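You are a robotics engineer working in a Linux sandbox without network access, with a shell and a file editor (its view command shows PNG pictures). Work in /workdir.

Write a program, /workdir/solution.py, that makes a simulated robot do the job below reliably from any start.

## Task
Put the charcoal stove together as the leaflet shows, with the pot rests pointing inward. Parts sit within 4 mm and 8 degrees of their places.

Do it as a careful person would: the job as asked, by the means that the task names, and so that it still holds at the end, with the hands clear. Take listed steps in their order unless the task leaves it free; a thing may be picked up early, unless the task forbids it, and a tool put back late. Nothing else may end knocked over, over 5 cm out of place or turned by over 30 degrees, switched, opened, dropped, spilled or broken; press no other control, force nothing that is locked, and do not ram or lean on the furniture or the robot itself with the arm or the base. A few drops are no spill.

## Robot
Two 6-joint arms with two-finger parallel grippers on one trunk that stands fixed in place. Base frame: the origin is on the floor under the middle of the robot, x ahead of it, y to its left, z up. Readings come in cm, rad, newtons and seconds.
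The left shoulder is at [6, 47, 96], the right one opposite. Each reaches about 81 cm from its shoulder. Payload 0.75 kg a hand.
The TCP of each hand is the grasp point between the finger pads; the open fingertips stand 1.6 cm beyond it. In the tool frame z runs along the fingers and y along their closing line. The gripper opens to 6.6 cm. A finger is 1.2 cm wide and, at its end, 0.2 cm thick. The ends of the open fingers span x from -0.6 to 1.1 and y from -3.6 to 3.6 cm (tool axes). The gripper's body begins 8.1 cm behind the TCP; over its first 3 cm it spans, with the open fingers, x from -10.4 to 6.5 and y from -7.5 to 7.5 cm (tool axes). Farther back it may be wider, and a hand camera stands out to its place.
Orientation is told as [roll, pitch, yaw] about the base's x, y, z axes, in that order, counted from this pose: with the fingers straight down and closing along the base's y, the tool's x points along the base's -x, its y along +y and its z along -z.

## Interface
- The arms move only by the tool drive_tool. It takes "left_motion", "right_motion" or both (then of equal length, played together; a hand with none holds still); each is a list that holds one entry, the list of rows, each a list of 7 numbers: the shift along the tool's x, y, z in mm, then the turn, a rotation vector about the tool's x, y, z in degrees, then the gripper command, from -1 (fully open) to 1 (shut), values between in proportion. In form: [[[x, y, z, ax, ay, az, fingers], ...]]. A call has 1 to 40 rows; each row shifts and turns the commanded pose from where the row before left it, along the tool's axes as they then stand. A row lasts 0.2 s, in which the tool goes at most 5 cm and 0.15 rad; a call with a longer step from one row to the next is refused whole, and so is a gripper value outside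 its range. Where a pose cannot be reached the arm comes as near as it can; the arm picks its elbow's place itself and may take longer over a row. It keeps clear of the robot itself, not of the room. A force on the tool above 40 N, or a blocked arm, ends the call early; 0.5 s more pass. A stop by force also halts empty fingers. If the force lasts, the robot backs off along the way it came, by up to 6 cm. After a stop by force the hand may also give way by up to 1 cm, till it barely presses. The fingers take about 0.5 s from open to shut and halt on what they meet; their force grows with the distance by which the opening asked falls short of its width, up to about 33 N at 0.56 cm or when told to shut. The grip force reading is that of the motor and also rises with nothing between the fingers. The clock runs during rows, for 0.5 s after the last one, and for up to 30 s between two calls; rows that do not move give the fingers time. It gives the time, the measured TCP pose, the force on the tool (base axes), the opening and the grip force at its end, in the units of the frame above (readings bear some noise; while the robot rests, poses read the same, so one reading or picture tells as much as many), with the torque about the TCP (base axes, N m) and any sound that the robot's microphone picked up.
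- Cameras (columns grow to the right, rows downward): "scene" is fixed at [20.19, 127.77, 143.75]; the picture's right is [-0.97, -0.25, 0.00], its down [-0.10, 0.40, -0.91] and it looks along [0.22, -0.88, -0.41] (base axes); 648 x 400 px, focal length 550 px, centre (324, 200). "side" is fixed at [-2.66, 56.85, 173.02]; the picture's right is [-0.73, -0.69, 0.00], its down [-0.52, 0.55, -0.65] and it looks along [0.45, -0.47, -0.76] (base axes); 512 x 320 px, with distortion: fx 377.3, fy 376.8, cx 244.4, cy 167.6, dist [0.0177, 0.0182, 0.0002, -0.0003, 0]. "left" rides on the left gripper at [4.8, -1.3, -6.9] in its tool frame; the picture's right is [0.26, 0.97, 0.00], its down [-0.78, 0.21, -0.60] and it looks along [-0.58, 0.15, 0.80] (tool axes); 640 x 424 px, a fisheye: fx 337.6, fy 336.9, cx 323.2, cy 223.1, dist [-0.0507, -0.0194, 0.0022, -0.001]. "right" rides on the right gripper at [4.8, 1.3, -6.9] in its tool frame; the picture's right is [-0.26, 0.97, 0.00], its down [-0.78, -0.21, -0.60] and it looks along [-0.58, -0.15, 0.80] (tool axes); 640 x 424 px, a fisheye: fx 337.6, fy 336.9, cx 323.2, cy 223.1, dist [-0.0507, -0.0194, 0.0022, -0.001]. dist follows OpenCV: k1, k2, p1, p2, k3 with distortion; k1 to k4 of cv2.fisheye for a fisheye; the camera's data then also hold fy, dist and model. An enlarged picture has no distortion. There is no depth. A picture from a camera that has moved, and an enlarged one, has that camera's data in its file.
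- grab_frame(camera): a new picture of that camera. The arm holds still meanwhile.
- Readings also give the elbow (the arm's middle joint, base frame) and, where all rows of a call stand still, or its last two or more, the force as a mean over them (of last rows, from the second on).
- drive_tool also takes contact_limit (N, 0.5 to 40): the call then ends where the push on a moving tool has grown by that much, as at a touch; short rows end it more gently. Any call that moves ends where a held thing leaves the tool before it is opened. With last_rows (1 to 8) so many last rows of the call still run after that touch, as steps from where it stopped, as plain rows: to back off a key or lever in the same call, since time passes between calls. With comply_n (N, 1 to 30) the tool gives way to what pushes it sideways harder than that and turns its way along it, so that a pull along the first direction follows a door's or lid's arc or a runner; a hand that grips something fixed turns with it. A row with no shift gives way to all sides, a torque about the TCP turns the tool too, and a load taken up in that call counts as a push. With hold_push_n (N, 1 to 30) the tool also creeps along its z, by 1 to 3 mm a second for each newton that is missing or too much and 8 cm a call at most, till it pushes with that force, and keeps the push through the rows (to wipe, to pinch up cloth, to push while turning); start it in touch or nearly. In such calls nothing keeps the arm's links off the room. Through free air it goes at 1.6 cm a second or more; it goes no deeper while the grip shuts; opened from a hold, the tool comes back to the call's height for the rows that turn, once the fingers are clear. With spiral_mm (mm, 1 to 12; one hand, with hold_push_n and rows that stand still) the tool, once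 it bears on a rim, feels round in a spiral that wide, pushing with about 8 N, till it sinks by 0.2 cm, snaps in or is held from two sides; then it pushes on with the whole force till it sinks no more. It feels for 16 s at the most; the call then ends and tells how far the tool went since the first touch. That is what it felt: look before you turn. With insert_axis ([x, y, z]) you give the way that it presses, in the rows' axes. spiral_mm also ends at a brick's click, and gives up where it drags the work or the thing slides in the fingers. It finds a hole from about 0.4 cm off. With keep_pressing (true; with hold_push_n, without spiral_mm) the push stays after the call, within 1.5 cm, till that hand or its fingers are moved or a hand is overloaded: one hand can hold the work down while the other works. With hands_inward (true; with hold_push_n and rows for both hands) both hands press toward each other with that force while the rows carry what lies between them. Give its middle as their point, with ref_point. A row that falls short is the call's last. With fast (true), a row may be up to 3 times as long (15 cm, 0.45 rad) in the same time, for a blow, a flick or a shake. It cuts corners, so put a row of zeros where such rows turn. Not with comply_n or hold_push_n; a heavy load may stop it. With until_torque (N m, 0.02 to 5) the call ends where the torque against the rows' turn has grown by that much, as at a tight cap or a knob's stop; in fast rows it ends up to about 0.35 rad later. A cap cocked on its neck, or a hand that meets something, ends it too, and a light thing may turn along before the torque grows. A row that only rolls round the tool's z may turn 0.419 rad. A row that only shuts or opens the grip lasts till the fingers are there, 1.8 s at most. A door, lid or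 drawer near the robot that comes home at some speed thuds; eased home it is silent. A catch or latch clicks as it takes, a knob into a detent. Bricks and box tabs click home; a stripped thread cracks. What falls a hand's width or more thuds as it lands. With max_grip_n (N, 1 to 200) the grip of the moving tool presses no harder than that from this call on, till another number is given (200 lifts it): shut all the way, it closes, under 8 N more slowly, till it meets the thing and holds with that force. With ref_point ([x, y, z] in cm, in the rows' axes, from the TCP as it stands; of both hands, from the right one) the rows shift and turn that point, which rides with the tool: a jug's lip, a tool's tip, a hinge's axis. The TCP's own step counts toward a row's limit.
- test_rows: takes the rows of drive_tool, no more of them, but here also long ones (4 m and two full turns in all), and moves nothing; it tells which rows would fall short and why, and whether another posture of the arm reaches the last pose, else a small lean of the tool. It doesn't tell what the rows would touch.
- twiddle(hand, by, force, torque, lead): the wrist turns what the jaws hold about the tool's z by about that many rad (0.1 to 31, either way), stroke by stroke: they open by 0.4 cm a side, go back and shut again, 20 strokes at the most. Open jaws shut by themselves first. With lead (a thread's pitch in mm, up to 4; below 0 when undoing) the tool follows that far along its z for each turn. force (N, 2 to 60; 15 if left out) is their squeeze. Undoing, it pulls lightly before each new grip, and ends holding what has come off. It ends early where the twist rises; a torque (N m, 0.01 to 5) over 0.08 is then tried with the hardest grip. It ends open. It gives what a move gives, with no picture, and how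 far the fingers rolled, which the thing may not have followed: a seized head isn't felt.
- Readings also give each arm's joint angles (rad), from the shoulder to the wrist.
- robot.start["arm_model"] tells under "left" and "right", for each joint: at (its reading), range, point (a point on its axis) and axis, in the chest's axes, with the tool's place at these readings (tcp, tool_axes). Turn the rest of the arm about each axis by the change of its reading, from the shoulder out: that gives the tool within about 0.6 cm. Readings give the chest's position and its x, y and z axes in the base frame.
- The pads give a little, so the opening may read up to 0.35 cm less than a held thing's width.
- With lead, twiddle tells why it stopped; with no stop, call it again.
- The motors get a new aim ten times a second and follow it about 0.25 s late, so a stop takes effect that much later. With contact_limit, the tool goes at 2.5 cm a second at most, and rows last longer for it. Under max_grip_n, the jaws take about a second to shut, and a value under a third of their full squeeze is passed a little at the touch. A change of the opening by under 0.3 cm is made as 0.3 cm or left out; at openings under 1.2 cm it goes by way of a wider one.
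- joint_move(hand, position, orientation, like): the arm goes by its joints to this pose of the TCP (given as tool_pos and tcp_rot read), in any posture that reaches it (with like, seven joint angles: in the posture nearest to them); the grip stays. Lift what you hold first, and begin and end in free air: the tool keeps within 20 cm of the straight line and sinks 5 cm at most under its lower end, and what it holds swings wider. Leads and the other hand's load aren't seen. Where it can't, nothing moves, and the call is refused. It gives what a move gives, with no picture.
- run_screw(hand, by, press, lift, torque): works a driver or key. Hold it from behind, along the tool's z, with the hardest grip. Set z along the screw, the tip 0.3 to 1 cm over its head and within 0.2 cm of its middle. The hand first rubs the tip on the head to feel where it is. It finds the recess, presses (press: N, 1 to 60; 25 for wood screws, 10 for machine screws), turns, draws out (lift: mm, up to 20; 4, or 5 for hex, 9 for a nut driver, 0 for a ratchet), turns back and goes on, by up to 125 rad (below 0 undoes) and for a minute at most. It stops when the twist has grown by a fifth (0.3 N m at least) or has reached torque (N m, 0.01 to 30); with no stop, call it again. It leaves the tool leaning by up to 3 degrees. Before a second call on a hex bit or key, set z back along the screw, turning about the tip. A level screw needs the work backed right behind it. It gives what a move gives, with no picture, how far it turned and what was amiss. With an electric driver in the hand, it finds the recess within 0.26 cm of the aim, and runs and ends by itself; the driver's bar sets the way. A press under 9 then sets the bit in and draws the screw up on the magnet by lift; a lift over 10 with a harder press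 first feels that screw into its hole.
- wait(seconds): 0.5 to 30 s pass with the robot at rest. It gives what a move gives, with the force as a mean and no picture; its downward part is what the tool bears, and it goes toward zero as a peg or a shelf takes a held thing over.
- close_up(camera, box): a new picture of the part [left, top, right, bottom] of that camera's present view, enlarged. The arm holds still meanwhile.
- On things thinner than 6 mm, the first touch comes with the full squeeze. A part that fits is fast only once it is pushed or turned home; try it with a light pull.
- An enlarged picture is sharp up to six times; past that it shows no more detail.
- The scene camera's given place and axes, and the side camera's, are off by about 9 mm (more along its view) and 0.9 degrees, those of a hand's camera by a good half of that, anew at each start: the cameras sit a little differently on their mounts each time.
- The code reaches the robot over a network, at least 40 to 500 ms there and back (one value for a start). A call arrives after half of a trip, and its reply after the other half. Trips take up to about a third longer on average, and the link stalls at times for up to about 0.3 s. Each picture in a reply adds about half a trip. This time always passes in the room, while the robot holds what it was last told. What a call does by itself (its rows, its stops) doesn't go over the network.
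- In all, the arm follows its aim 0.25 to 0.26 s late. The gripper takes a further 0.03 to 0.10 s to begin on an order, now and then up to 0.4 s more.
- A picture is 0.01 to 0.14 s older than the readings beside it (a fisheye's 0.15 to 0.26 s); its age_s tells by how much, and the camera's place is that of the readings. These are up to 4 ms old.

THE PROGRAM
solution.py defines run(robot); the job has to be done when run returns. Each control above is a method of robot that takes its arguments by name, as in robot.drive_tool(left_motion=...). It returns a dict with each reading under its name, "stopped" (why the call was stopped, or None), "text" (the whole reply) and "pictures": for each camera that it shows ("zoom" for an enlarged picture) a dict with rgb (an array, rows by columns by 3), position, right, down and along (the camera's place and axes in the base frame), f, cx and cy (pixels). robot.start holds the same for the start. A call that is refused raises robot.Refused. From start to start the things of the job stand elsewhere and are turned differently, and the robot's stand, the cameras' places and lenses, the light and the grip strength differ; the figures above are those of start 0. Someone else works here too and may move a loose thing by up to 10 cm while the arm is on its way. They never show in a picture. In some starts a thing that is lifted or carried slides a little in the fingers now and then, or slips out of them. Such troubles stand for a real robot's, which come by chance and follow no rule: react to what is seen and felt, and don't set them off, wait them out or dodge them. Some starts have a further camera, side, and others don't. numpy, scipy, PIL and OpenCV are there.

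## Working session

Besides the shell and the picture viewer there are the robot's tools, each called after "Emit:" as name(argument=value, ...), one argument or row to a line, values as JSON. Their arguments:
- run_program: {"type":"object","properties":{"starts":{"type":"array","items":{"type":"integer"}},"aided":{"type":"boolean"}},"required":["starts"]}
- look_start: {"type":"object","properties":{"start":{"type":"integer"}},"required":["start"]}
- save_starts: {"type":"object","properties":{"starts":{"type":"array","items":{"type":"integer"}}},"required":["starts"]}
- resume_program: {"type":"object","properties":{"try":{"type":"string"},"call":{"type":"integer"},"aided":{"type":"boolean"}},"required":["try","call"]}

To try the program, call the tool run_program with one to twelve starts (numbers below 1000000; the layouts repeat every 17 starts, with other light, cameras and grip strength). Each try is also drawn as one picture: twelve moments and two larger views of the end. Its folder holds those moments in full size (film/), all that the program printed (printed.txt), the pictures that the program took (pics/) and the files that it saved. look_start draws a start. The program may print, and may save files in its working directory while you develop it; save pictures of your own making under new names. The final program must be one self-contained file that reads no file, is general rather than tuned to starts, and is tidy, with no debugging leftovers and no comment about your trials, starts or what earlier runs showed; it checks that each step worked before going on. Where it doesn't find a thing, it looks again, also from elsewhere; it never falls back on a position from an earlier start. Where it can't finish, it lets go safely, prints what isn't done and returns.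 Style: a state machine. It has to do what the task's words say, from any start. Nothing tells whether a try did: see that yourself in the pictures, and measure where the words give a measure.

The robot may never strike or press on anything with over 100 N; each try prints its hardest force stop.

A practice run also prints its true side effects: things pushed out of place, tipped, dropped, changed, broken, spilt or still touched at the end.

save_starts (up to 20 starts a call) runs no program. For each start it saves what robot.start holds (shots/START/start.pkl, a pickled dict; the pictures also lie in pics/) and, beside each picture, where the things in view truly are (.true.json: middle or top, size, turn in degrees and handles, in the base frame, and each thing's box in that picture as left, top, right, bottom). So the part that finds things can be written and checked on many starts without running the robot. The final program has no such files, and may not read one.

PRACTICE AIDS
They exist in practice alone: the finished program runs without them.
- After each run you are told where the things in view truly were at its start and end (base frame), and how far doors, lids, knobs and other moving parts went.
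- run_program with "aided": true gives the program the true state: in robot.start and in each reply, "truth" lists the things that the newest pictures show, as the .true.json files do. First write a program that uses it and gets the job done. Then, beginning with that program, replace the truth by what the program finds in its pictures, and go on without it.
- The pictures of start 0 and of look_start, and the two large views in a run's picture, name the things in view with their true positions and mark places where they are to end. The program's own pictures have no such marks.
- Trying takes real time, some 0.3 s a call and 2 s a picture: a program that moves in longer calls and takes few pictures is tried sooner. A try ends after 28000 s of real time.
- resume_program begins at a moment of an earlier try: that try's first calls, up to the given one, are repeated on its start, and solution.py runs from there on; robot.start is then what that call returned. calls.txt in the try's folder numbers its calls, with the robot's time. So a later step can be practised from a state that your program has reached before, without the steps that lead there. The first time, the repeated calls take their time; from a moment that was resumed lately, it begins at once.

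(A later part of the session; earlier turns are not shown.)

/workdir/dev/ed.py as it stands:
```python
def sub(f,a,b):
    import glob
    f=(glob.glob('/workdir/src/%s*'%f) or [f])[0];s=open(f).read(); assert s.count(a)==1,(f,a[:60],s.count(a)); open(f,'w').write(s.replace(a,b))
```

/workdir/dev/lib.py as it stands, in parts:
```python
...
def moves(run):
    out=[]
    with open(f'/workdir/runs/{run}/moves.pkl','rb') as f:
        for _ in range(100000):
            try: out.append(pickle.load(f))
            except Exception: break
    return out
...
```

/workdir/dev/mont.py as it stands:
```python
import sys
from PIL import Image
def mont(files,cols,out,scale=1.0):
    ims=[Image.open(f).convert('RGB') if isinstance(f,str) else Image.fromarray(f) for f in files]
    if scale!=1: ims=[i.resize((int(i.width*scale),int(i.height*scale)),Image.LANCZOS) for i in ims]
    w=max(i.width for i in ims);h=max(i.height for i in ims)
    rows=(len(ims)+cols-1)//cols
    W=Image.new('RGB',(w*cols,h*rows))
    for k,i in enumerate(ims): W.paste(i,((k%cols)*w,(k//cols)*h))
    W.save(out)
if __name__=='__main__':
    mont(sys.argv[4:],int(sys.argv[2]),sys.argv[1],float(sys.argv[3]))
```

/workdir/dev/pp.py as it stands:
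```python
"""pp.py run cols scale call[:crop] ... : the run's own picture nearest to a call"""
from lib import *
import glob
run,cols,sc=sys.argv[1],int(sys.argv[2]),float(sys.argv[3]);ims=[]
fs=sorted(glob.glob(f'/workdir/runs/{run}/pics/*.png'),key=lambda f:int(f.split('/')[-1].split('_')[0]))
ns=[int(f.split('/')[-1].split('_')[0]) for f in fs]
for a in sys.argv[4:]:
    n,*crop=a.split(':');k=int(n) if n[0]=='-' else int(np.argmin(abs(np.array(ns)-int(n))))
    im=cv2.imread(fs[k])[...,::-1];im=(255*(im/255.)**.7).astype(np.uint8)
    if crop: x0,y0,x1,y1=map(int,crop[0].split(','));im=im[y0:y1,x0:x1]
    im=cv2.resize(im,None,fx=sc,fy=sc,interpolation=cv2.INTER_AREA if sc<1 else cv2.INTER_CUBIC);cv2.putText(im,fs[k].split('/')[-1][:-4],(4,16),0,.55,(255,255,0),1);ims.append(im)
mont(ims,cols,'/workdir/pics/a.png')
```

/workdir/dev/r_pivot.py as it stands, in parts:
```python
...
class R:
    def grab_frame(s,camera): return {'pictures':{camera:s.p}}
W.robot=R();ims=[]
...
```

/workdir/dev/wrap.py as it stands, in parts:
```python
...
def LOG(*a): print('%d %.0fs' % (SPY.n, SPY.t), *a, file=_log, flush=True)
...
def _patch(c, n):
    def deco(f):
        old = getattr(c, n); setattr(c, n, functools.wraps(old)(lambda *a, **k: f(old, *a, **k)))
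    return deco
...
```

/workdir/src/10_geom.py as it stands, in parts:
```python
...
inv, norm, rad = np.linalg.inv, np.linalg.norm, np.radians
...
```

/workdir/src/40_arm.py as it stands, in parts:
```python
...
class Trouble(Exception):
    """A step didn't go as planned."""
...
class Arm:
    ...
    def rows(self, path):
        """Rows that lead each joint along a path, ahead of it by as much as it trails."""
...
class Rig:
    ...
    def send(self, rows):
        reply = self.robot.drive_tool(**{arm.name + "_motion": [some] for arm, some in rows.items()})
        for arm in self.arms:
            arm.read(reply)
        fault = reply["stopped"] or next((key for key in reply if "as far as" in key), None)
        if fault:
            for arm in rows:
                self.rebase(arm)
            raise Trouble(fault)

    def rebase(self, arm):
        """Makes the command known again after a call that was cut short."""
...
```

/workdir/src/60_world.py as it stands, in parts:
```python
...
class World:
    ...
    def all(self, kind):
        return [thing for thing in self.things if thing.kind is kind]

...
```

```bash
cd /workdir && cat > dev/t.py <<'EOF'
from lib import *
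np.set_printoptions(precision=0)
for n,name,q0,lag,qt,qc,q,hd,load,a,F,T in moves(sys.argv[1]):
    if int(sys.argv[2])<=n<=int(sys.argv[3]):
        print(n,'want',(1e3*(qt-q0)).round().astype(int),'cmd-t',(1e3*(qc-qt)).round().astype(int),'err',(1e3*(q-qt)).round().astype(int),'sag',(1e3*lag[:,0]).round().astype(int),'play',(1e3*lag[:,1]).round().astype(int))
EOF
dev/py t.py 032_start44 58 104 | sed 's/  */ /g'
```

```text
59 want [ 8 13 83 -5 -129 4] cmd-t [ 7 -13 -2 -2 -10 6] err [-1 2 -9 0 -1 1] sag [ 1 -26 -6 1 -8 0] play [ 5 13 4 3 2 6]
61 want [ 1 3 -3 0 14 -2] cmd-t [ 6 -15 -8 0 -7 -6] err [-1 -1 3 0 -4 -5] sag [ 2 -27 -1 1 -8 -1] play [ 6 13 8 3 1 5]
63 want [ 1 40 3 -1 -42 6] cmd-t [ 5 -14 6 -1 -9 5] err [-1 -1 3 1 -3 -6] sag [ 2 -27 -2 1 -6 1] play [ 6 13 9 3 3 4]
66 want [ -1 -63 -17 0 80 4] cmd-t [ 0 -44 -15 1 -3 9] err [ 0 1 16 2 -11 2] sag [ 3 -26 -4 1 -4 4] play [ 6 13 8 4 2 5]
71 want [ 1 -5 -174 0 179 -1] cmd-t [ 6 -13 -24 0 6 0] err [ 2 -8 28 -1 -15 3] sag [ 2 -27 -13 0 2 3] play [ 6 13 11 4 4 5]
72 want [ -34 -256 288 10 -17 -180] cmd-t [ -5 -32 -30 4 13 -5] err [ 1 6 -32 0 20 3] sag [ 1 -18 -41 1 17 0] play [ 6 13 11 4 4 5]
75 want [ 499 -155 580 -726 -316 198] cmd-t [ 6 -38 -1 -3 -7 3] err [ 1 -5 0 7 -2 -2] sag [ 0 -23 -19 1 3 -2] play [ 6 15 19 3 9 5]
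77 want [-470 350 -486 717 39 356] cmd-t [ -7 -3 -38 -2 14 5] err [ -1 4 -16 -7 14 -4] sag [ -1 -18 -19 -6 5 0] play [ 6 15 19 4 9 5]
79 want [ 210 -72 227 -368 -213 1401] cmd-t [ 6 -37 14 -4 -17 9] err [ 0 2 12 5 -15 -1] sag [ 0 -22 -4 0 -8 3] play [ 6 15 18 5 9 5]
82 want [ -242 37 11 439 -154 -1843] cmd-t [ -6 -10 2 1 -1 -1] err [-4 4 4 -1 6 2] sag [ 0 -24 -16 -4 7 4] play [ 6 15 18 5 8 5]
84 want [ 11 56 0 -3 -83 4] cmd-t [ 10 -14 -22 -8 -8 8] err [ 6 -4 -7 -11 -2 6] sag [ 4 -28 -20 -4 0 3] play [ 6 15 18 5 8 5]
86 want [ -7 5 4 13 7 -10] cmd-t [ -3 -10 -2 2 10 -3] err [ 3 -1 1 0 10 0] sag [ 1 -25 -18 2 2 -1] play [ 3 15 16 0 8 3]
88 want [ -3 0 -1 1 -10 0] cmd-t [ -5 -25 -29 2 -7 -1] err [ 3 1 -17 -1 1 0] sag [ -1 -25 -19 2 -3 0] play [ 4 15 16 0 3 2]
91 want [ 20 98 -297 -64 381 59] cmd-t [ 3 -10 -18 2 0 2] err [-3 1 -4 6 1 -5] sag [ -2 -25 -10 3 -4 0] play [ 4 15 8 0 3 2]
93 want [ 4 42 31 -9 -72 7] cmd-t [ 6 -11 1 -3 -8 7] err [ 0 5 -9 0 2 -2] sag [ 1 -26 -6 -3 -4 4] play [ 5 15 8 0 3 3]
95 want [ 0 35 13 -1 -45 2] cmd-t [ 1 -15 9 -3 -9 8] err [ 0 0 0 -2 4 1] sag [ 1 -29 -1 -3 -5 6] play [ 5 15 10 0 4 3]
98 want [ 0 -63 -17 1 80 -3] cmd-t [ 2 -49 -15 -1 -3 2] err [-1 9 -6 1 4 1] sag [ 1 -29 -1 -2 -7 5] play [ 5 15 11 0 4 3]
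100 want [-1121 -463 866 -1 -400 1418] cmd-t [ -3 -19 9 -2 -13 2] err [ 1 -6 6 -5 -9 1] sag [ 1 -34 2 -2 -10 5] play [ 5 19 9 0 4 3]
102 want [ -3 96 6 7 -93 -6] cmd-t [ -5 -13 2 3 -4 1] err [ 2 -2 1 -1 1 5] sag [ 0 -28 -3 3 -1 4] play [ 5 19 9 0 3 3]
```

```bash
cd /workdir && cat > dev/t.py <<'EOF'
from ed import sub
sub('80','''        for back, tries, tolerance in ((2.4, 3, 0.25), (0, 5, 0.14)):
            for _ in range(tries):
''','''        for back, tolerance in ((2.4, 0.25), (0, 0.14)):
            for _ in range(5):
''')
EOF
dev/py t.py; cat > dev/x_body.py <<'EOF'

# test of the recovery: one hand lets its handle go in the middle of the carry
_count = [0]
@_patch(Rig, 'send')
def _(old, R, rows):
    if len(rows) == 2 and all(a.load > 1 for a in rows):
        _count[0] += 1
        if _count[0] == 4:
            old(R, {a: r[:len(r) * 2 // 3] for a, r in rows.items()})
            arm = R.arms[int(SPY.n) % 2]; LOG('INJECT', arm.name)
            old(R, {arm: [[0] * 6 + [0.5]] * 3 + [[0, 0, -8, 0, 0, 0, 0.5]] * 2 + [[0] * 6 + [1]] * 3})
            for a in rows: R.rebase(a)
            raise Trouble('injected')
    old(R, rows)
EOF
cat dev/build.sh; LIMIT=3600 STOP="state=='pick' and p.thing.kind is LINING and p.base is W.body" EXTRA=dev/x_body.py dev/build.sh
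```

```text
#!/bin/bash
# usage: [LIMIT=s] [STOP=expr] [RESUME="('011_start0',55)"] dev/build.sh [final]
cd /workdir; tar czf bak/src_$(date +%d%H%M%S).tgz src; cat src/*.py > solution.py
if [ "$1" != final ]; then cat dev/wrap.py $EXTRA >> solution.py; echo "LIMIT=${LIMIT:-2400}; STOP=\"${STOP}\"; RESUME=${RESUME:-None}" >> solution.py; fi
python3 -m py_compile solution.py && wc -l solution.py
2555 solution.py
```

Emit:
run_program(
  starts=[44,46,49],
  aided=true,
)

```text
start 44: the program ran to its end; ended at 384 s after 260 calls; force stops 0; side effects: none; picture: runs/033_start44/film.png
truly, at the start (base frame, cm): ash pan middle [34.0, -16.5, 75.2], turned -85.0 degrees; air shutter middle [37.0, -30.0, 78.9], turned -90.0 degrees; cast grate middle [30.5, 3.5, 75.2], turned -98.0 degrees; clay lining middle [60.5, 32.2, 77.8], turned -68.0 degrees; clay lining middle [45.6, 50.6, 77.8], turned 87.0 degrees; clay lining middle [39.0, 35.1, 77.8], turned -5.0 degrees; pot rest middle [53.4, -19.0, 78.5], turned 0.0 degrees; pot rest middle [53.4, -25.0, 78.5], turned 0.0 degrees; pot rest middle [53.4, -31.0, 78.5], turned 0.0 degrees; stove body middle [53.5, 5.0, 81.3], turned -90.0 degrees
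truly, at the end (base frame, cm): ash pan middle [30.1, -1.7, 77.4], turned -132.0 degrees; air shutter middle [26.5, 1.9, 79.9], turned 49.0 degrees; cast grate middle [35.7, -6.5, 83.2], turned -132.0 degrees; clay lining middle [60.5, 32.2, 77.8], turned -68.0 degrees; clay lining middle [45.6, 50.6, 77.8], turned 87.0 degrees; clay lining middle [39.0, 35.1, 77.8], turned -5.0 degrees; pot rest middle [53.4, -19.0, 78.5], turned 0.0 degrees; pot rest middle [53.4, -25.0, 78.5], turned 0.0 degrees; pot rest middle [53.4, -31.0, 78.5], turned 0.0 degrees
Trouble: injected
Not fitted: lining, lining, lining, pot rest, pot rest, pot rest

start 46: the program ran to its end; ended at 448 s after 267 calls; force stops 0; side effects: none; picture: runs/033_start46/film.png
truly, at the start (base frame, cm): ash pan middle [32.6, -12.7, 75.2], turned 169.0 degrees; air shutter middle [37.0, -35.0, 78.9], turned -90.0 degrees; cast grate middle [32.3, 20.8, 75.2], turned 4.0 degrees; clay lining middle [55.1, 19.1, 77.8], turned -90.0 degrees; clay lining middle [65.3, 37.5, 77.8], turned 71.0 degrees; clay lining middle [44.9, 44.7, 77.8], turned -93.0 degrees; pot rest middle [53.4, -24.0, 78.5], turned 0.0 degrees; pot rest middle [53.4, -30.0, 78.5], turned 0.0 degrees; pot rest middle [53.4, -36.0, 78.5], turned 0.0 degrees; stove body middle [53.5, 0.0, 81.3], turned -90.0 degrees
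truly, at the end (base frame, cm): ash pan middle [30.1, -1.4, 77.4], turned -136.0 degrees; air shutter middle [26.7, 2.3, 79.9], turned -135.0 degrees; cast grate middle [35.4, -6.6, 83.2], turned -135.0 degrees; clay lining middle [55.1, 19.1, 77.8], turned -90.0 degrees; clay lining middle [65.3, 37.5, 77.8], turned 71.0 degrees; clay lining middle [44.9, 44.7, 77.8], turned -93.0 degrees; pot rest middle [53.4, -24.0, 78.5], turned 0.0 degrees; pot rest middle [53.4, -30.0, 78.5], turned 0.0 degrees; pot rest middle [53.4, -36.0, 78.5], turned 0.0 degrees
Trouble: injected
Not fitted: lining, lining, lining, pot rest, pot rest, pot rest

start 49: the program ran to its end; ended at 370 s after 249 calls; force stops 0; side effects: none; picture: runs/033_start49/film.png
truly, at the start (base frame, cm): ash pan middle [40.0, -32.2, 75.2], turned -173.0 degrees; air shutter middle [47.0, -40.0, 78.9], turned -90.0 degrees; cast grate middle [40.7, -8.1, 75.2], turned -69.0 degrees; clay lining middle [63.2, 17.9, 77.8], turned -68.0 degrees; clay lining middle [59.1, 35.7, 77.8], turned -143.0 degrees; clay lining middle [42.6, 20.5, 77.8], turned 19.0 degrees; pot rest middle [63.4, -29.0, 78.5], turned 0.0 degrees; pot rest middle [63.4, -35.0, 78.5], turned 0.0 degrees; pot rest middle [63.4, -41.0, 78.5], turned 0.0 degrees; stove body middle [63.5, -5.0, 81.3], turned -90.0 degrees
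truly, at the end (base frame, cm): ash pan middle [40.6, -14.2, 77.4], turned -26.0 degrees; air shutter middle [38.4, -18.7, 79.9], turned -27.0 degrees; cast grate middle [44.1, -7.5, 83.2], turned 154.0 degrees; clay lining middle [63.2, 17.9, 77.8], turned -68.0 degrees; clay lining middle [59.1, 35.7, 77.8], turned -143.0 degrees; clay lining middle [42.6, 20.5, 77.8], turned 19.0 degrees; pot rest middle [63.4, -29.0, 78.5], turned 0.0 degrees; pot rest middle [63.4, -35.0, 78.5], turned 0.0 degrees; pot rest middle [63.4, -41.0, 78.5], turned 0.0 degrees
Trouble: injected
Not fitted: lining, lining, lining, pot rest, pot rest, pot rest
```

```bash
cd /workdir && for s in 44 46 49; do grep -a "INJECT\|STATE move\|WORLD\|sound" runs/033_start$s/log.txt | cut -c1-60; done; dev/build.sh final && awk 'length>120' solution.py; cp solution.py bak/final_034.py
```

```text
32 61s WORLD 73.52 body(53.6 6.1 2) linin(44.5 51.7 88) lini
167 229s STATE move_body (211 real 26 cpu)
189 266s INJECT left
198 282s STATE move_body (260 real 30 cpu)
232 341s WORLD 73.94 body(35.2 -5.9 -41) linin(44.6 51.4 88)
32 68s WORLD 74.03 body(53.8 0.4 0) linin(65.3 38.3 72) lini
153 241s STATE move_body (208 real 24 cpu)
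175 284s INJECT left
184 304s STATE move_body (262 real 28 cpu)
220 371s WORLD 74.02 body(35.5 -6.0 -45) linin(65.2 38.2 72)
34 64s WORLD 73.76 body(63.2 -5.3 -1) linin(58.9 35.3 -144) 
148 202s STATE move_body (188 real 26 cpu)
172 241s INJECT right
181 257s STATE move_body (235 real 29 cpu)
211 316s WORLD 74.00 body(43.4 -8.1 63) linin(58.9 35.4 -144
2447 solution.py
```

Emit:
run_program(
  starts=[50,51,52,53,54,55,56,57,58,59],
)

```text
start 50: the program ran to its end; ended at 954 s after 592 calls; force stops 0; side effects: none; picture: runs/034_start50/film.png
truly, at the start (base frame, cm): ash pan middle [38.5, -9.5, 75.2], turned 6.0 degrees; air shutter middle [42.0, -30.0, 78.9], turned -90.0 degrees; cast grate middle [35.8, 14.4, 75.2], turned 142.0 degrees; clay lining middle [67.8, 26.9, 77.8], turned -92.0 degrees; clay lining middle [60.0, 37.8, 77.8], turned -84.0 degrees; clay lining middle [46.6, 56.1, 77.8], turned 22.0 degrees; pot rest middle [58.4, -19.0, 78.5], turned 0.0 degrees; pot rest middle [58.4, -25.0, 78.5], turned 0.0 degrees; pot rest middle [58.4, -31.0, 78.5], turned 0.0 degrees; stove body middle [58.5, 5.0, 81.3], turned -90.0 degrees
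truly, at the end (base frame, cm): ash pan middle [33.2, -11.2, 77.4], turned -64.0 degrees; air shutter middle [28.6, -13.3, 79.9], turned -64.0 degrees; cast grate middle [39.7, -7.8, 83.2], turned 116.0 degrees; clay lining middle [34.0, -10.7, 86.4], turned -156.0 degrees; clay lining middle [45.2, -11.5, 86.4], turned -36.0 degrees; clay lining middle [40.1, -1.4, 86.4], turned 86.0 degrees; pot rest middle [32.6, -3.1, 88.7], turned 146.0 degrees; pot rest middle [47.5, -4.0, 88.7], turned 26.0 degrees; pot rest middle [39.3, -16.4, 88.7], turned -94.0 degrees
Trouble: stopped in row 8 (right hand): the held thing left the tool; the commanded pose is now the measured one
Trouble: stopped in row 12 (right hand): the held thing left the tool; the commanded pose is now the measured one
The stove is put together.

start 51: the program ran to its end; ended at 797 s after 563 calls; force stops 0; side effects: none; picture: runs/034_start51/film.png
truly, at the start (base frame, cm): ash pan middle [33.1, -21.9, 75.2], turned -1.0 degrees; air shutter middle [42.0, -35.0, 78.9], turned -90.0 degrees; cast grate middle [37.3, 14.5, 75.2], turned 85.0 degrees; clay lining middle [54.5, 24.5, 77.8], turned 79.0 degrees; clay lining middle [69.0, 43.5, 77.8], turned -84.0 degrees; clay lining middle [42.0, 40.3, 77.8], turned 31.0 degrees; pot rest middle [58.4, -24.0, 78.5], turned 0.0 degrees; pot rest middle [58.4, -30.0, 78.5], turned 0.0 degrees; pot rest middle [58.4, -36.0, 78.5], turned 0.0 degrees; stove body middle [58.5, 0.0, 81.3], turned -90.0 degrees
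truly, at the end (base frame, cm): ash pan middle [32.2, -8.0, 77.4], turned -55.0 degrees; air shutter middle [28.2, -10.9, 79.9], turned 127.0 degrees; cast grate middle [38.1, -3.6, 83.2], turned -54.0 degrees; clay lining middle [37.5, 2.9, 86.4], turned 97.0 degrees; clay lining middle [32.9, -7.5, 86.4], turned -145.0 degrees; clay lining middle [44.1, -6.3, 86.4], turned -24.0 degrees; pot rest middle [39.1, -12.1, 88.7], turned -83.0 degrees; pot rest middle [30.3, -0.2, 88.7], turned 157.0 degrees; pot rest middle [45.1, 1.5, 88.7], turned 37.0 degrees
Trouble: stopped in row 6 (right hand): the held thing left the tool; the commanded pose is now the measured one
Trouble: the ash pan isn't where it was
Trouble: stopped in row 6 (right hand): the held thing left the tool; the commanded pose is now the measured one
Trouble: the body isn't where it was
The stove is put together.

start 52: the program ran to its end; ended at 733 s after 513 calls; force stops 0; side effects: none; picture: runs/034_start52/film.png
truly, at the start (base frame, cm): ash pan middle [34.6, -10.7, 75.2], turned 177.0 degrees; air shutter middle [37.0, -35.0, 78.9], turned -90.0 degrees; cast grate middle [32.5, 16.6, 75.2], turned -100.0 degrees; clay lining middle [51.5, 22.4, 77.8], turned -96.0 degrees; clay lining middle [55.3, 42.3, 77.8], turned -18.0 degrees; clay lining middle [36.7, 50.2, 77.8], turned -50.0 degrees; pot rest middle [53.4, -24.0, 78.5], turned 0.0 degrees; pot rest middle [53.4, -30.0, 78.5], turned 0.0 degrees; pot rest middle [53.4, -36.0, 78.5], turned 0.0 degrees; stove body middle [53.5, 0.0, 81.3], turned -90.0 degrees
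truly, at the end (base frame, cm): ash pan middle [29.4, -8.2, 77.4], turned -55.0 degrees; air shutter middle [25.4, -11.1, 79.9], turned 125.0 degrees; cast grate middle [35.6, -4.2, 83.2], turned -55.0 degrees; clay lining middle [35.1, 2.3, 86.4], turned 94.0 degrees; clay lining middle [30.3, -8.0, 86.4], turned -143.0 degrees; clay lining middle [41.6, -6.9, 86.4], turned -24.0 degrees; pot rest middle [36.4, -12.7, 88.7], turned -85.0 degrees; pot rest middle [27.7, -0.6, 88.7], turned 155.0 degrees; pot rest middle [42.6, 0.8, 88.7], turned 35.0 degrees
Trouble: the lining isn't where it was
The stove is put together.

start 53: the program ran to its end; ended at 877 s after 601 calls; force stops 0; side effects: none; picture: runs/034_start53/film.png
truly, at the start (base frame, cm): ash pan middle [36.7, -26.6, 75.2], turned -77.0 degrees; air shutter middle [42.0, -40.0, 78.9], turned -90.0 degrees; cast grate middle [38.2, 13.1, 75.2], turned -49.0 degrees; clay lining middle [64.2, 14.3, 77.8], turned -88.0 degrees; clay lining middle [61.5, 34.3, 77.8], turned 72.0 degrees; clay lining middle [37.8, 36.0, 77.8], turned -1.0 degrees; pot rest middle [58.4, -29.0, 78.5], turned 0.0 degrees; pot rest middle [58.4, -35.0, 78.5], turned 0.0 degrees; pot rest middle [58.4, -41.0, 78.5], turned 0.0 degrees; stove body middle [58.5, -5.0, 81.3], turned -90.0 degrees
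truly, at the end (base frame, cm): ash pan middle [34.2, -2.8, 77.4], turned -135.0 degrees; air shutter middle [30.4, 0.7, 79.9], turned -134.0 degrees; cast grate middle [39.3, -8.0, 83.2], turned 46.0 degrees; clay lining middle [37.5, -14.6, 86.4], turned -106.0 degrees; clay lining middle [34.7, -3.5, 86.4], turned 134.0 degrees; clay lining middle [45.0, -6.6, 86.4], turned 10.0 degrees; pot rest middle [45.4, -14.2, 88.7], turned -45.0 degrees; pot rest middle [31.0, -10.4, 88.7], turned -165.0 degrees; pot rest middle [41.4, 0.2, 88.7], turned 75.0 degrees
Trouble: stopped in row 3 (left hand): the held thing left the tool; the commanded pose is now the measured one
Trouble: stopped in row 3 (left hand): the held thing left the tool; the commanded pose is now the measured one
Trouble: stopped in row 3 (left hand): the held thing left the tool; the commanded pose is now the measured one
Not fitted: lining

start 54: the program ran to its end; ended at 775 s after 492 calls; force stops 0; side effects: none; picture: runs/034_start54/film.png
truly, at the start (base frame, cm): ash pan middle [38.6, -24.8, 75.2], turned -88.0 degrees; air shutter middle [37.0, -40.0, 78.9], turned -90.0 degrees; cast grate middle [31.4, 0.7, 75.2], turned -154.0 degrees; clay lining middle [61.6, 21.3, 77.8], turned -65.0 degrees; clay lining middle [46.4, 32.2, 77.8], turned -176.0 degrees; clay lining middle [32.3, 27.2, 77.8], turned -33.0 degrees; pot rest middle [53.4, -29.0, 78.5], turned 0.0 degrees; pot rest middle [53.4, -35.0, 78.5], turned 0.0 degrees; pot rest middle [53.4, -41.0, 78.5], turned 0.0 degrees; stove body middle [53.5, -5.0, 81.3], turned -90.0 degrees
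truly, at the end (base frame, cm): ash pan middle [29.2, -0.9, 77.4], turned -127.0 degrees; air shutter middle [25.0, 2.0, 79.9], turned -127.0 degrees; cast grate middle [35.1, -5.5, 83.2], turned 53.0 degrees; clay lining middle [34.2, -12.0, 86.4], turned -98.0 degrees; clay lining middle [29.8, -1.7, 86.4], turned 144.0 degrees; clay lining middle [41.0, -3.1, 86.4], turned 23.0 degrees; pot rest middle [41.9, -10.6, 88.7], turned -37.0 degrees; pot rest middle [27.1, -8.9, 88.7], turned -157.0 degrees; pot rest middle [36.0, 3.0, 88.7], turned 83.0 degrees
Trouble: stopped in row 6 (right hand): the held thing left the tool; the commanded pose is now the measured one
The stove is put together.

start 55: the program ran to its end; ended at 1022 s after 640 calls; force stops 0; side effects: none; picture: runs/034_start55/film.png
truly, at the start (base frame, cm): ash pan middle [38.6, -22.0, 75.2], turned -105.0 degrees; air shutter middle [37.0, -35.0, 78.9], turned -90.0 degrees; cast grate middle [35.0, 22.4, 75.2], turned 177.0 degrees; clay lining middle [60.6, 22.7, 77.8], turned -67.0 degrees; clay lining middle [55.0, 39.3, 77.8], turned 134.0 degrees; clay lining middle [35.0, 39.8, 77.8], turned -20.0 degrees; pot rest middle [53.4, -24.0, 78.5], turned 0.0 degrees; pot rest middle [53.4, -30.0, 78.5], turned 0.0 degrees; pot rest middle [53.4, -36.0, 78.5], turned 0.0 degrees; stove body middle [53.5, 0.0, 81.3], turned -90.0 degrees
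truly, at the end (base frame, cm): ash pan middle [30.4, 1.0, 77.4], turned -136.0 degrees; air shutter middle [27.0, 4.6, 79.9], turned 45.0 degrees; cast grate middle [35.6, -4.2, 83.2], turned 45.0 degrees; clay lining middle [34.0, -10.4, 86.4], turned -106.0 degrees; clay lining middle [30.9, 0.4, 86.4], turned 136.0 degrees; clay lining middle [42.1, -2.5, 86.4], turned 16.0 degrees; pot rest middle [27.4, -6.3, 88.7], turned -165.0 degrees; pot rest middle [41.7, -10.3, 88.7], turned -45.0 degrees; pot rest middle [38.0, 4.1, 88.7], turned 75.0 degrees
Trouble: the lining isn't where it was
Trouble: stopped in row 6 (left hand): the held thing left the tool; the commanded pose is now the measured one
Trouble: the pot rest doesn't go in
The stove is put together.

start 56: the program ran to its end; ended at 780 s after 521 calls; force stops 0; side effects: none; picture: runs/034_start56/film.png
truly, at the start (base frame, cm): ash pan middle [39.7, -24.9, 75.2], turned -91.0 degrees; air shutter middle [37.0, -40.0, 78.9], turned -90.0 degrees; cast grate middle [32.1, -3.9, 75.2], turned -2.0 degrees; clay lining middle [45.1, 21.3, 77.8], turned 85.0 degrees; clay lining middle [55.3, 36.1, 77.8], turned 169.0 degrees; clay lining middle [37.9, 37.6, 77.8], turned 43.0 degrees; pot rest middle [53.4, -29.0, 78.5], turned 0.0 degrees; pot rest middle [53.4, -35.0, 78.5], turned 0.0 degrees; pot rest middle [53.4, -41.0, 78.5], turned 0.0 degrees; stove body middle [53.5, -5.0, 81.3], turned -90.0 degrees
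truly, at the end (base frame, cm): ash pan middle [30.0, 0.5, 77.4], turned -126.0 degrees; air shutter middle [25.8, 3.3, 79.9], turned -126.0 degrees; cast grate middle [35.9, -3.9, 83.2], turned -126.0 degrees; clay lining middle [30.7, -0.2, 86.4], turned 142.0 degrees; clay lining middle [35.3, -10.3, 86.4], turned -97.0 degrees; clay lining middle [41.8, -1.5, 86.4], turned 25.0 degrees; pot rest middle [28.1, -7.5, 88.7], turned -156.0 degrees; pot rest middle [36.8, 4.6, 88.7], turned 84.0 degrees; pot rest middle [42.9, -9.0, 88.7], turned -36.0 degrees
The stove is put together.

start 57: the program ran to its end; ended at 832 s after 528 calls; force stops 0; side effects: none; picture: runs/034_start57/film.png
truly, at the start (base frame, cm): ash pan middle [37.6, -17.0, 75.2], turned -73.0 degrees; air shutter middle [37.0, -30.0, 78.9], turned -90.0 degrees; cast grate middle [31.2, 3.9, 75.2], turned 137.0 degrees; clay lining middle [56.3, 30.9, 77.8], turned -86.0 degrees; clay lining middle [57.3, 47.9, 77.8], turned 34.0 degrees; clay lining middle [35.1, 38.8, 77.8], turned -167.0 degrees; pot rest middle [53.4, -19.0, 78.5], turned 0.0 degrees; pot rest middle [53.4, -25.0, 78.5], turned 0.0 degrees; pot rest middle [53.4, -31.0, 78.5], turned 0.0 degrees; stove body middle [53.5, 5.0, 81.3], turned -90.0 degrees
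truly, at the end (base frame, cm): ash pan middle [29.6, -8.1, 77.4], turned -55.0 degrees; air shutter middle [25.3, -10.8, 79.9], turned 125.0 degrees; cast grate middle [35.5, -3.6, 83.2], turned -54.0 degrees; clay lining middle [30.3, -7.3, 86.4], turned -145.0 degrees; clay lining middle [41.4, -6.4, 86.4], turned -25.0 degrees; clay lining middle [34.9, 2.9, 86.4], turned 97.0 degrees; pot rest middle [36.3, -12.2, 88.7], turned -85.0 degrees; pot rest middle [27.7, -0.1, 88.7], turned 155.0 degrees; pot rest middle [42.5, 1.3, 88.7], turned 35.0 degrees
Trouble: the lining isn't where it was
Trouble: stopped in row 6 (left hand): the held thing left the tool; the commanded pose is now the measured one
The stove is put together.

start 58: the program ran to its end; ended at 863 s after 560 calls; force stops 0; side effects: none; picture: runs/034_start58/film.png
truly, at the start (base frame, cm): ash pan middle [33.5, -21.0, 75.2], turned -79.0 degrees; air shutter middle [37.0, -35.0, 78.9], turned -90.0 degrees; cast grate middle [32.8, 7.2, 75.2], turned -97.0 degrees; clay lining middle [52.4, 21.3, 77.8], turned -103.0 degrees; clay lining middle [49.9, 46.1, 77.8], turned 138.0 degrees; clay lining middle [31.0, 26.1, 77.8], turned -4.0 degrees; pot rest middle [53.4, -24.0, 78.5], turned 0.0 degrees; pot rest middle [53.4, -30.0, 78.5], turned 0.0 degrees; pot rest middle [53.4, -36.0, 78.5], turned 0.0 degrees; stove body middle [53.5, 0.0, 81.3], turned -90.0 degrees
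truly, at the end (base frame, cm): ash pan middle [29.3, -7.6, 77.4], turned -55.0 degrees; air shutter middle [25.1, -10.6, 79.9], turned -55.0 degrees; cast grate middle [35.6, -3.4, 83.2], turned -55.0 degrees; clay lining middle [30.1, -7.2, 86.4], turned -145.0 degrees; clay lining middle [35.0, 2.9, 86.4], turned 95.0 degrees; clay lining middle [41.3, -6.2, 86.4], turned -25.0 degrees; pot rest middle [36.1, -12.1, 88.7], turned -85.0 degrees; pot rest middle [27.7, 0.1, 88.7], turned 155.0 degrees; pot rest middle [42.5, 1.4, 88.7], turned 35.0 degrees
The stove is put together.

start 59: the program ran to its end; ended at 879 s after 525 calls; force stops 0; side effects: none; picture: runs/034_start59/film.png
truly, at the start (base frame, cm): ash pan middle [63.6, -27.6, 75.2], turned -4.0 degrees; air shutter middle [37.0, -35.0, 78.9], turned -90.0 degrees; cast grate middle [30.2, 4.9, 75.2], turned 84.0 degrees; clay lining middle [67.1, 21.6, 77.8], turned -110.0 degrees; clay lining middle [62.9, 38.2, 77.8], turned -65.0 degrees; clay lining middle [35.7, 30.6, 77.8], turned 90.0 degrees; pot rest middle [53.4, -24.0, 78.5], turned 0.0 degrees; pot rest middle [53.4, -30.0, 78.5], turned 0.0 degrees; pot rest middle [53.4, -36.0, 78.5], turned 0.0 degrees; stove body middle [53.5, 0.0, 81.3], turned -90.0 degrees
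truly, at the end (base frame, cm): ash pan middle [30.5, -2.9, 77.4], turned -136.0 degrees; air shutter middle [27.0, 0.8, 79.9], turned 44.0 degrees; cast grate middle [35.7, -8.2, 83.2], turned 44.0 degrees; clay lining middle [42.0, -6.5, 86.4], turned 13.0 degrees; clay lining middle [34.0, -14.3, 86.4], turned -106.0 degrees; clay lining middle [31.3, -3.3, 86.4], turned 133.0 degrees; pot rest middle [41.7, -14.3, 88.7], turned -46.0 degrees; pot rest middle [27.4, -10.2, 88.7], turned -166.0 degrees; pot rest middle [38.1, 0.1, 88.7], turned 74.0 degrees
The stove is put together.
```

```bash
cd /workdir && cat > dev/ends.py <<'EOF'
"""seat errors (mm, deg) from the true end places: start, then x y yaw of pan, shutter, grate, 3 linings, 3 rests"""
import numpy as np,sys
u=lambda a:np.array([np.cos(np.radians(a)),np.sin(np.radians(a))])
w=lambda a,p:(a+p/2)%p-p/2
for l in open('/workdir/dev/ends.txt'):
    s,*v=l.split()
    if int(s)<int(sys.argv[1]): continue
    v=np.array(v,float).reshape(9,3);c=v[6:,:2].mean(0);r=v[:,:2]-c;ang=np.degrees(np.arctan2(r[:,1],r[:,0]))
    a=ang[6]+w(np.r_[ang[6:],v[6:,2]]-ang[6],120).mean();out=[]
    for k,R in enumerate([7.4,12.53,0,6.57,6.57,6.57,8.65,8.65,8.65]):
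        b=ang[k]-w(ang[k]-a-60*(k<6),120)
        out.append('%.1f/%.0f'%(10*np.linalg.norm(r[k]-R*u(b)),abs(w(v[k,2]-a,30))))
    print(s,'pan',out[0],'shut',out[1],'grate',out[2],'lin',*out[3:6],'rests',*out[6:])
EOF
cat > dev/ends.txt <<'EOF'
45 33.8 -0.4 -136 30.4 3.3 -135 39.1 -5.8 45 45.2 -3.8 15 37.5 -11.9 -105 34.5 -1.1 134 30.7 -7.8 -165 45.1 -11.7 -45 41.3 2.7 75
46 30.2 -1.6 -136 26.7 2.0 -136 35.4 -6.8 -136 33.6 -13.1 -107 41.7 -5.3 14 30.8 -2.2 135 41.4 -13.0 -46 27.1 -9.0 -166 37.7 1.4 74
47 29.3 -7.7 -55 25.2 -10.8 125 35.5 -3.6 126 34.9 2.8 95 41.3 -6.4 -24 30.2 -7.3 -144 36.2 -12.2 -85 27.6 -0.1 155 42.4 1.3 35
48 30.9 1.2 -135 27.2 4.7 45 35.9 -4.2 -135 42.3 -2.6 16 31.5 0.4 135 34.2 -10.4 -106 27.7 -6.4 -165 38.2 4.2 75 42.0 -10.2 -45
49 37.4 -9.5 -72 32.7 -11.2 -72 44.5 -7.4 -73 38.3 -9.5 -160 45.9 -1.0 79 49.4 -11.7 -42 42.7 -15.8 -102 38.2 -1.6 138 52.8 -4.8 18
50 33.2 -11.2 -64 28.6 -13.3 -64 39.7 -7.8 116 34.0 -10.7 -156 45.2 -11.5 -36 40.1 -1.4 86 32.6 -3.1 146 47.5 -4.0 26 39.3 -16.4 -94
51 32.2 -8.0 -55 28.2 -10.9 127 38.1 -3.6 -54 37.5 2.9 97 32.9 -7.5 -145 44.1 -6.3 -24 39.1 -12.1 -83 30.3 -0.2 157 45.1 1.5 37
52 29.4 -8.2 -55 25.4 -11.1 125 35.6 -4.2 -55 35.1 2.3 94 30.3 -8.0 -143 41.6 -6.9 -24 36.4 -12.7 -85 27.7 -0.6 155 42.6 0.8 35
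53 34.2 -2.8 -135 30.4 0.7 -134 39.3 -8.0 46 37.5 -14.6 -106 34.7 -3.5 134 45.0 -6.6 10 45.4 -14.2 -45 31.0 -10.4 -165 41.4 0.2 75
54 29.2 -0.9 -127 25.0 2.0 -127 35.1 -5.5 53 34.2 -12.0 -98 29.8 -1.7 144 41.0 -3.1 23 41.9 -10.6 -37 27.1 -8.9 -157 36.0 3.0 83
55 30.4 1.0 -136 27.0 4.6 45 35.6 -4.2 45 34.0 -10.4 -106 30.9 0.4 136 42.1 -2.5 16 27.4 -6.3 -165 41.7 -10.3 -45 38.0 4.1 75
56 30.0 0.5 -126 25.8 3.3 -126 35.9 -3.9 -126 30.7 -0.2 142 35.3 -10.3 -97 41.8 -1.5 25 28.1 -7.5 -156 36.8 4.6 84 42.9 -9.0 -36
57 29.6 -8.1 -55 25.3 -10.8 125 35.5 -3.6 -54 30.3 -7.3 -145 41.4 -6.4 -25 34.9 2.9 97 36.3 -12.2 -85 27.7 -0.1 155 42.5 1.3 35
58 29.3 -7.6 -55 25.1 -10.6 -55 35.6 -3.4 -55 30.1 -7.2 -145 35.0 2.9 95 41.3 -6.2 -25 36.1 -12.1 -85 27.7 0.1 155 42.5 1.4 35
59 30.5 -2.9 -136 27.0 0.8 44 35.7 -8.2 44 42.0 -6.5 13 34.0 -14.3 -106 31.3 -3.3 133 41.7 -14.3 -46 27.4 -10.2 -166 38.1 0.1 74
EOF
dev/py ends.py 45;  ls runs/034_start53/pics | grep png | sort -n | awk -F'[_.]' '$1>300{printf "%s%s ", $1, substr($2,1,1)}' | cut -c1-1000; grep -n joint runs/034_start53/calls.txt; sed -n '/^def lining_grasps/,/^$/p;/^LINING/,/^REST/p;/^BRIM/,+3p' src/50_kinds.py
```

```text
45 pan 0.4/1 shut 2.1/0 grate 2.1/0 lin 2.1/0 1.8/0 1.9/1 rests 0.3/0 0.5/0 0.5/0
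46 pan 0.6/0 shut 1.2/0 grate 0.7/0 lin 0.9/1 0.8/0 0.5/1 rests 0.7/0 0.9/0 0.8/0
47 pan 2.4/0 shut 1.0/0 grate 1.2/1 lin 1.2/0 0.7/1 2.3/1 rests 0.8/0 0.8/0 0.7/0
48 pan 2.0/0 shut 1.0/0 grate 0.9/0 lin 1.7/1 2.1/0 1.1/1 rests 0.9/0 0.2/0 1.0/0
49 pan 2.0/0 shut 0.7/0 grate 0.7/1 lin 0.9/2 0.6/1 1.2/0 rests 0.6/0 0.4/0 0.4/0
50 pan 0.9/0 shut 0.9/0 grate 1.1/0 lin 1.0/2 0.7/2 1.7/0 rests 0.7/0 0.5/0 0.9/0
51 pan 0.4/2 shut 2.0/0 grate 0.7/1 lin 1.0/0 0.3/2 1.4/1 rests 1.2/0 0.8/0 0.7/0
52 pan 2.7/0 shut 3.0/0 grate 0.5/0 lin 1.5/1 1.1/2 0.7/1 rests 0.9/0 0.6/0 0.4/0
53 pan 2.2/0 shut 0.3/1 grate 1.4/1 lin 1.5/1 1.0/1 6.4/5 rests 0.3/0 0.8/0 0.8/0
54 pan 2.1/0 shut 0.3/0 grate 1.0/0 lin 0.3/1 1.5/1 1.9/0 rests 0.9/0 0.5/0 0.9/0
55 pan 1.3/1 shut 1.8/0 grate 1.1/0 lin 1.1/1 2.1/1 0.5/1 rests 0.9/0 0.9/0 0.8/0
56 pan 1.4/0 shut 0.8/0 grate 0.7/0 lin 1.2/2 2.1/1 2.5/1 rests 0.6/0 0.4/0 0.6/0
57 pan 2.2/0 shut 1.0/0 grate 0.7/1 lin 2.3/0 0.7/0 0.2/2 rests 0.8/0 0.8/0 0.7/0
58 pan 1.8/0 shut 1.1/0 grate 2.1/0 lin 1.1/0 1.7/0 1.5/0 rests 0.9/0 1.1/0 0.3/0
59 pan 1.3/0 shut 0.9/0 grate 0.7/0 lin 1.2/1 1.7/0 1.7/1 rests 0.7/0 0.6/0 0.8/0
301l 303l 305l 311r 313r 315r 317r 322l 324l 326l 329l 331l 333l 335l 337l 339l 347l 349l 351l 354r 359l 361l 363l 366l 368l 370l 372l 374l 376l 378l 386r 388r 390r 393r 397l 399l 401l 403l 405l 407l 410l 412l 414l 417l 419l 421l 423l 425l 432r 434r 436r 439r 443l 446l 448l 450l 452l 454l 457l 459l 461l 463l 465l 471l 473l 476l 478l 480l 483l 485l 487l 490l 492l 494l 496l 498l 500l 502l 504l 506l 508l 513l 515l 517l 522r 524r 526r 528r 530r 532r 535r 537r 539r 541r 543r 545r 547r 549r 551r 554r 556r 558r 560r 562r 567r 570r 572r 574r 577r 579r 581r 583r 586r 588r 590r 592r 594r 599r 601r 604r 606r 608r 611r 615r 617r 619r 621r 623r 625r 627r 629r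 631r 633r 635r 640r 642r 644r 646r 648r 651r 653r 
301:301 449.8 s joint_move
338:338 509.8 s joint_move
382:382 574.6 s joint_move
def lining_grasps():
    """Held near an end, a lining swings down in the fingers if it is kept upright for long."""
    def blindness(camera):
        return 60 * max(camera[2] - 0.4, 0) ** 2 + 12 * (camera[2] < -0.85)

LINING = Kind("lining", RED, lining_shape(), weight=3.0, tolerance=0.15, margin=0.26, grasps=lining_grasps(),
              seats=[turn("z", a) @ shift(z=8.61) for a in (60, 180, 300)], play=doubt(0.2, 0.2, 0.06, 0.6, 0.6, 2),
              way=[shift(1.8, 0, 10), shift(1.8, 0, 8.3), shift(z=0.8)], focus=(7, 0, 7), ups=[Z, (-0.94, 0, 0.34)])
BRIM = Kind("lining's brim", RED, lining_shape(), grasps=brim_grasps(), way=[shift(z=0.4), shift(z=0.05)])
BRIM = Kind("lining's brim", RED, lining_shape(), grasps=brim_grasps(), way=[shift(z=0.4), shift(z=0.05)])
REST = Kind("pot rest", GREY, rest_shape(), weight=0.7, regrasp_cost=15, grasps=rest_grasps(), focus=(-1, 0, 5.5),
REST = Kind("pot rest", GREY, rest_shape(), weight=0.7, regrasp_cost=15, grasps=rest_grasps(), focus=(-1, 0, 5.5),
            seats=[turn("z", a) @ shift(11.26, 0, 11.55) for a in (0, 120, 240)], play=doubt(0.05, 0.05, 0.3, 2, 2, 4),
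            way=[shift(-4, 0, 7), shift(-1, 1.3, 6), shift(0, -1.3, 5.2), shift(z=3.5), shift(z=0.3)],
```

```bash
cd /workdir && sed -n '/^def lining_grasps/,/^def rest_grasps/p' src/50_kinds.py; sed -n '/^def pinches/,/^class/p' src/50_kinds.py; sed -n '294,303p;332,340p;375,384p' runs/034_start53/calls.txt | tr '\n' ';' | sed 's/drive_tool/d/g; s/grab_frame/g/g; s/ s / /g'; ls runs/034_start53/pics | grep png | sort -n | awk -F'[_.]' '$1>230 && $1<=300{printf "%s%s ", $1, substr($2,1,1)}'; dev/py pp.py 034_start53 3 0.66 305 317 339 347 378 386 425 432 465 473 508 517
```

```text
def lining_grasps():
    """Held near an end, a lining swings down in the fingers if it is kept upright for long."""
    def blindness(camera):
        return 60 * max(camera[2] - 0.4, 0) ** 2 + 12 * (camera[2] < -0.85)

    grasps = brim_grasps()
    for offset in (0, -5, 5, -18, 18, -25, 25, -41, 41, -50, 50):
        wall = lining_wall(offset)
        across, along, up = wall[:3, :3].T
        weakness = (offset / 20) ** 2
        grasps += pinches(apply(wall, -0.9 * Z), across, -up, 1.62, 0.6, range(-75, 76, 15),
                          blindness if abs(offset) < 30 else unfit, weakness)
        grasps += pinches(apply(wall, -7.1 * Z), across, up, 1.75, 0.6, range(-60, 61, 30), unfit, weakness)
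        if abs(offset) == 50:
            grasps += pinches(apply(wall, -3.8 * Z), across, -np.sign(offset) * along, 1.68, 0.6, range(-60, 61, 15),
                              unfit, weakness)
    return grasps


def pan_grasps():
    """The pan is carried by a side wall, since it swings down in a pinch of its round knob."""
    return [grasp for x, y in itertools.product((-4.4, 1), (-3.72, 3.72))
            for grasp in pinches((x, y, 1.6), Y, -Z, 0.27, 0.55, range(-40, 31, 10),
                                 lambda camera: 3.0 * (camera[0] > 0))]


def shutter_grasps():
    grasps = pinches((0, 0, 6.7), Y, -Z, 2.2, 0.55, range(-40, 41, 10), lambda camera: 3.0 * (camera[2] > 0.01))
    for side in (1, -1):
        grasps += pinches((0, 0, 6.45), Y, -Z, 2.2, 0.1, side * np.array([50, 60, 75, 90, 110, 130]),
                          lambda camera: 3.0 * (camera[2] > 0.01), 0.5)
        for z in (1.4, 4):
            grasps += pinches((0, 4 * side, z), X, -side * Y, 0.3, 0.55, range(-60, 61, 30), unfit, 2)
        grasps += pinches((0, 2 * side, 0.7), X, Z, 0.3, 0.55, range(-60, 61, 30), unfit, 2)
    return grasps


def rest_grasps():
def pinches(point, closing, approach, width, beyond, tilts, blindness=lambda camera: 0.0, weakness=0.0):
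    """Grasps of a point with the fingertips some way beyond it, tilted about the closing line.

    Each is the tool's pose, the width held, the cost of a carry by it and the further cost of fitting the thing
    by it, which depends on the side that the camera is on.
    """
    grasps = []
    for tilt, side in itertools.product(tilts, (1, -1)):
        z = Rotation.from_rotvec(rad(tilt) * closing).apply(approach)
        camera = np.cross(side * closing, z)
        tool = pose(np.c_[camera, side * closing, z], point) @ shift(-0.35, 0, beyond - 1.6)
        grasps.append((tool, width, weakness, blindness(camera)))
    return grasps


def unfit(camera):
    """For grasps that only serve to set a fallen thing right."""
    return np.inf


class Kind:
294 443.7 d;295 443.9 g;296 445.3 d;297 445.4 g;298 446.9 d;299 447.0 g;300 449.0 d;301 449.8 joint_move;302 451.0 d;303 453.1 d;332 503.8 g;333 505.2 d;334 505.3 g;335 506.8 d;336 506.9 g;337 509.0 d;338 509.8 joint_move;339 511.2 d;340 513.2 d;375 569.0 d;376 569.1 g;377 570.6 d;378 570.7 g;379 572.1 d;380 572.2 g;381 573.8 d;382 574.6 joint_move;383 575.8 d;384 577.8 d;231l 233l 235l 237l 240l 242l 245l 247l 249l 251l 253l 255l 257l 259l 261l 267l 270l 272l 274l 277l 280l 282l 284l 286l 288l 290l 292l 295l 297l 299l 
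```

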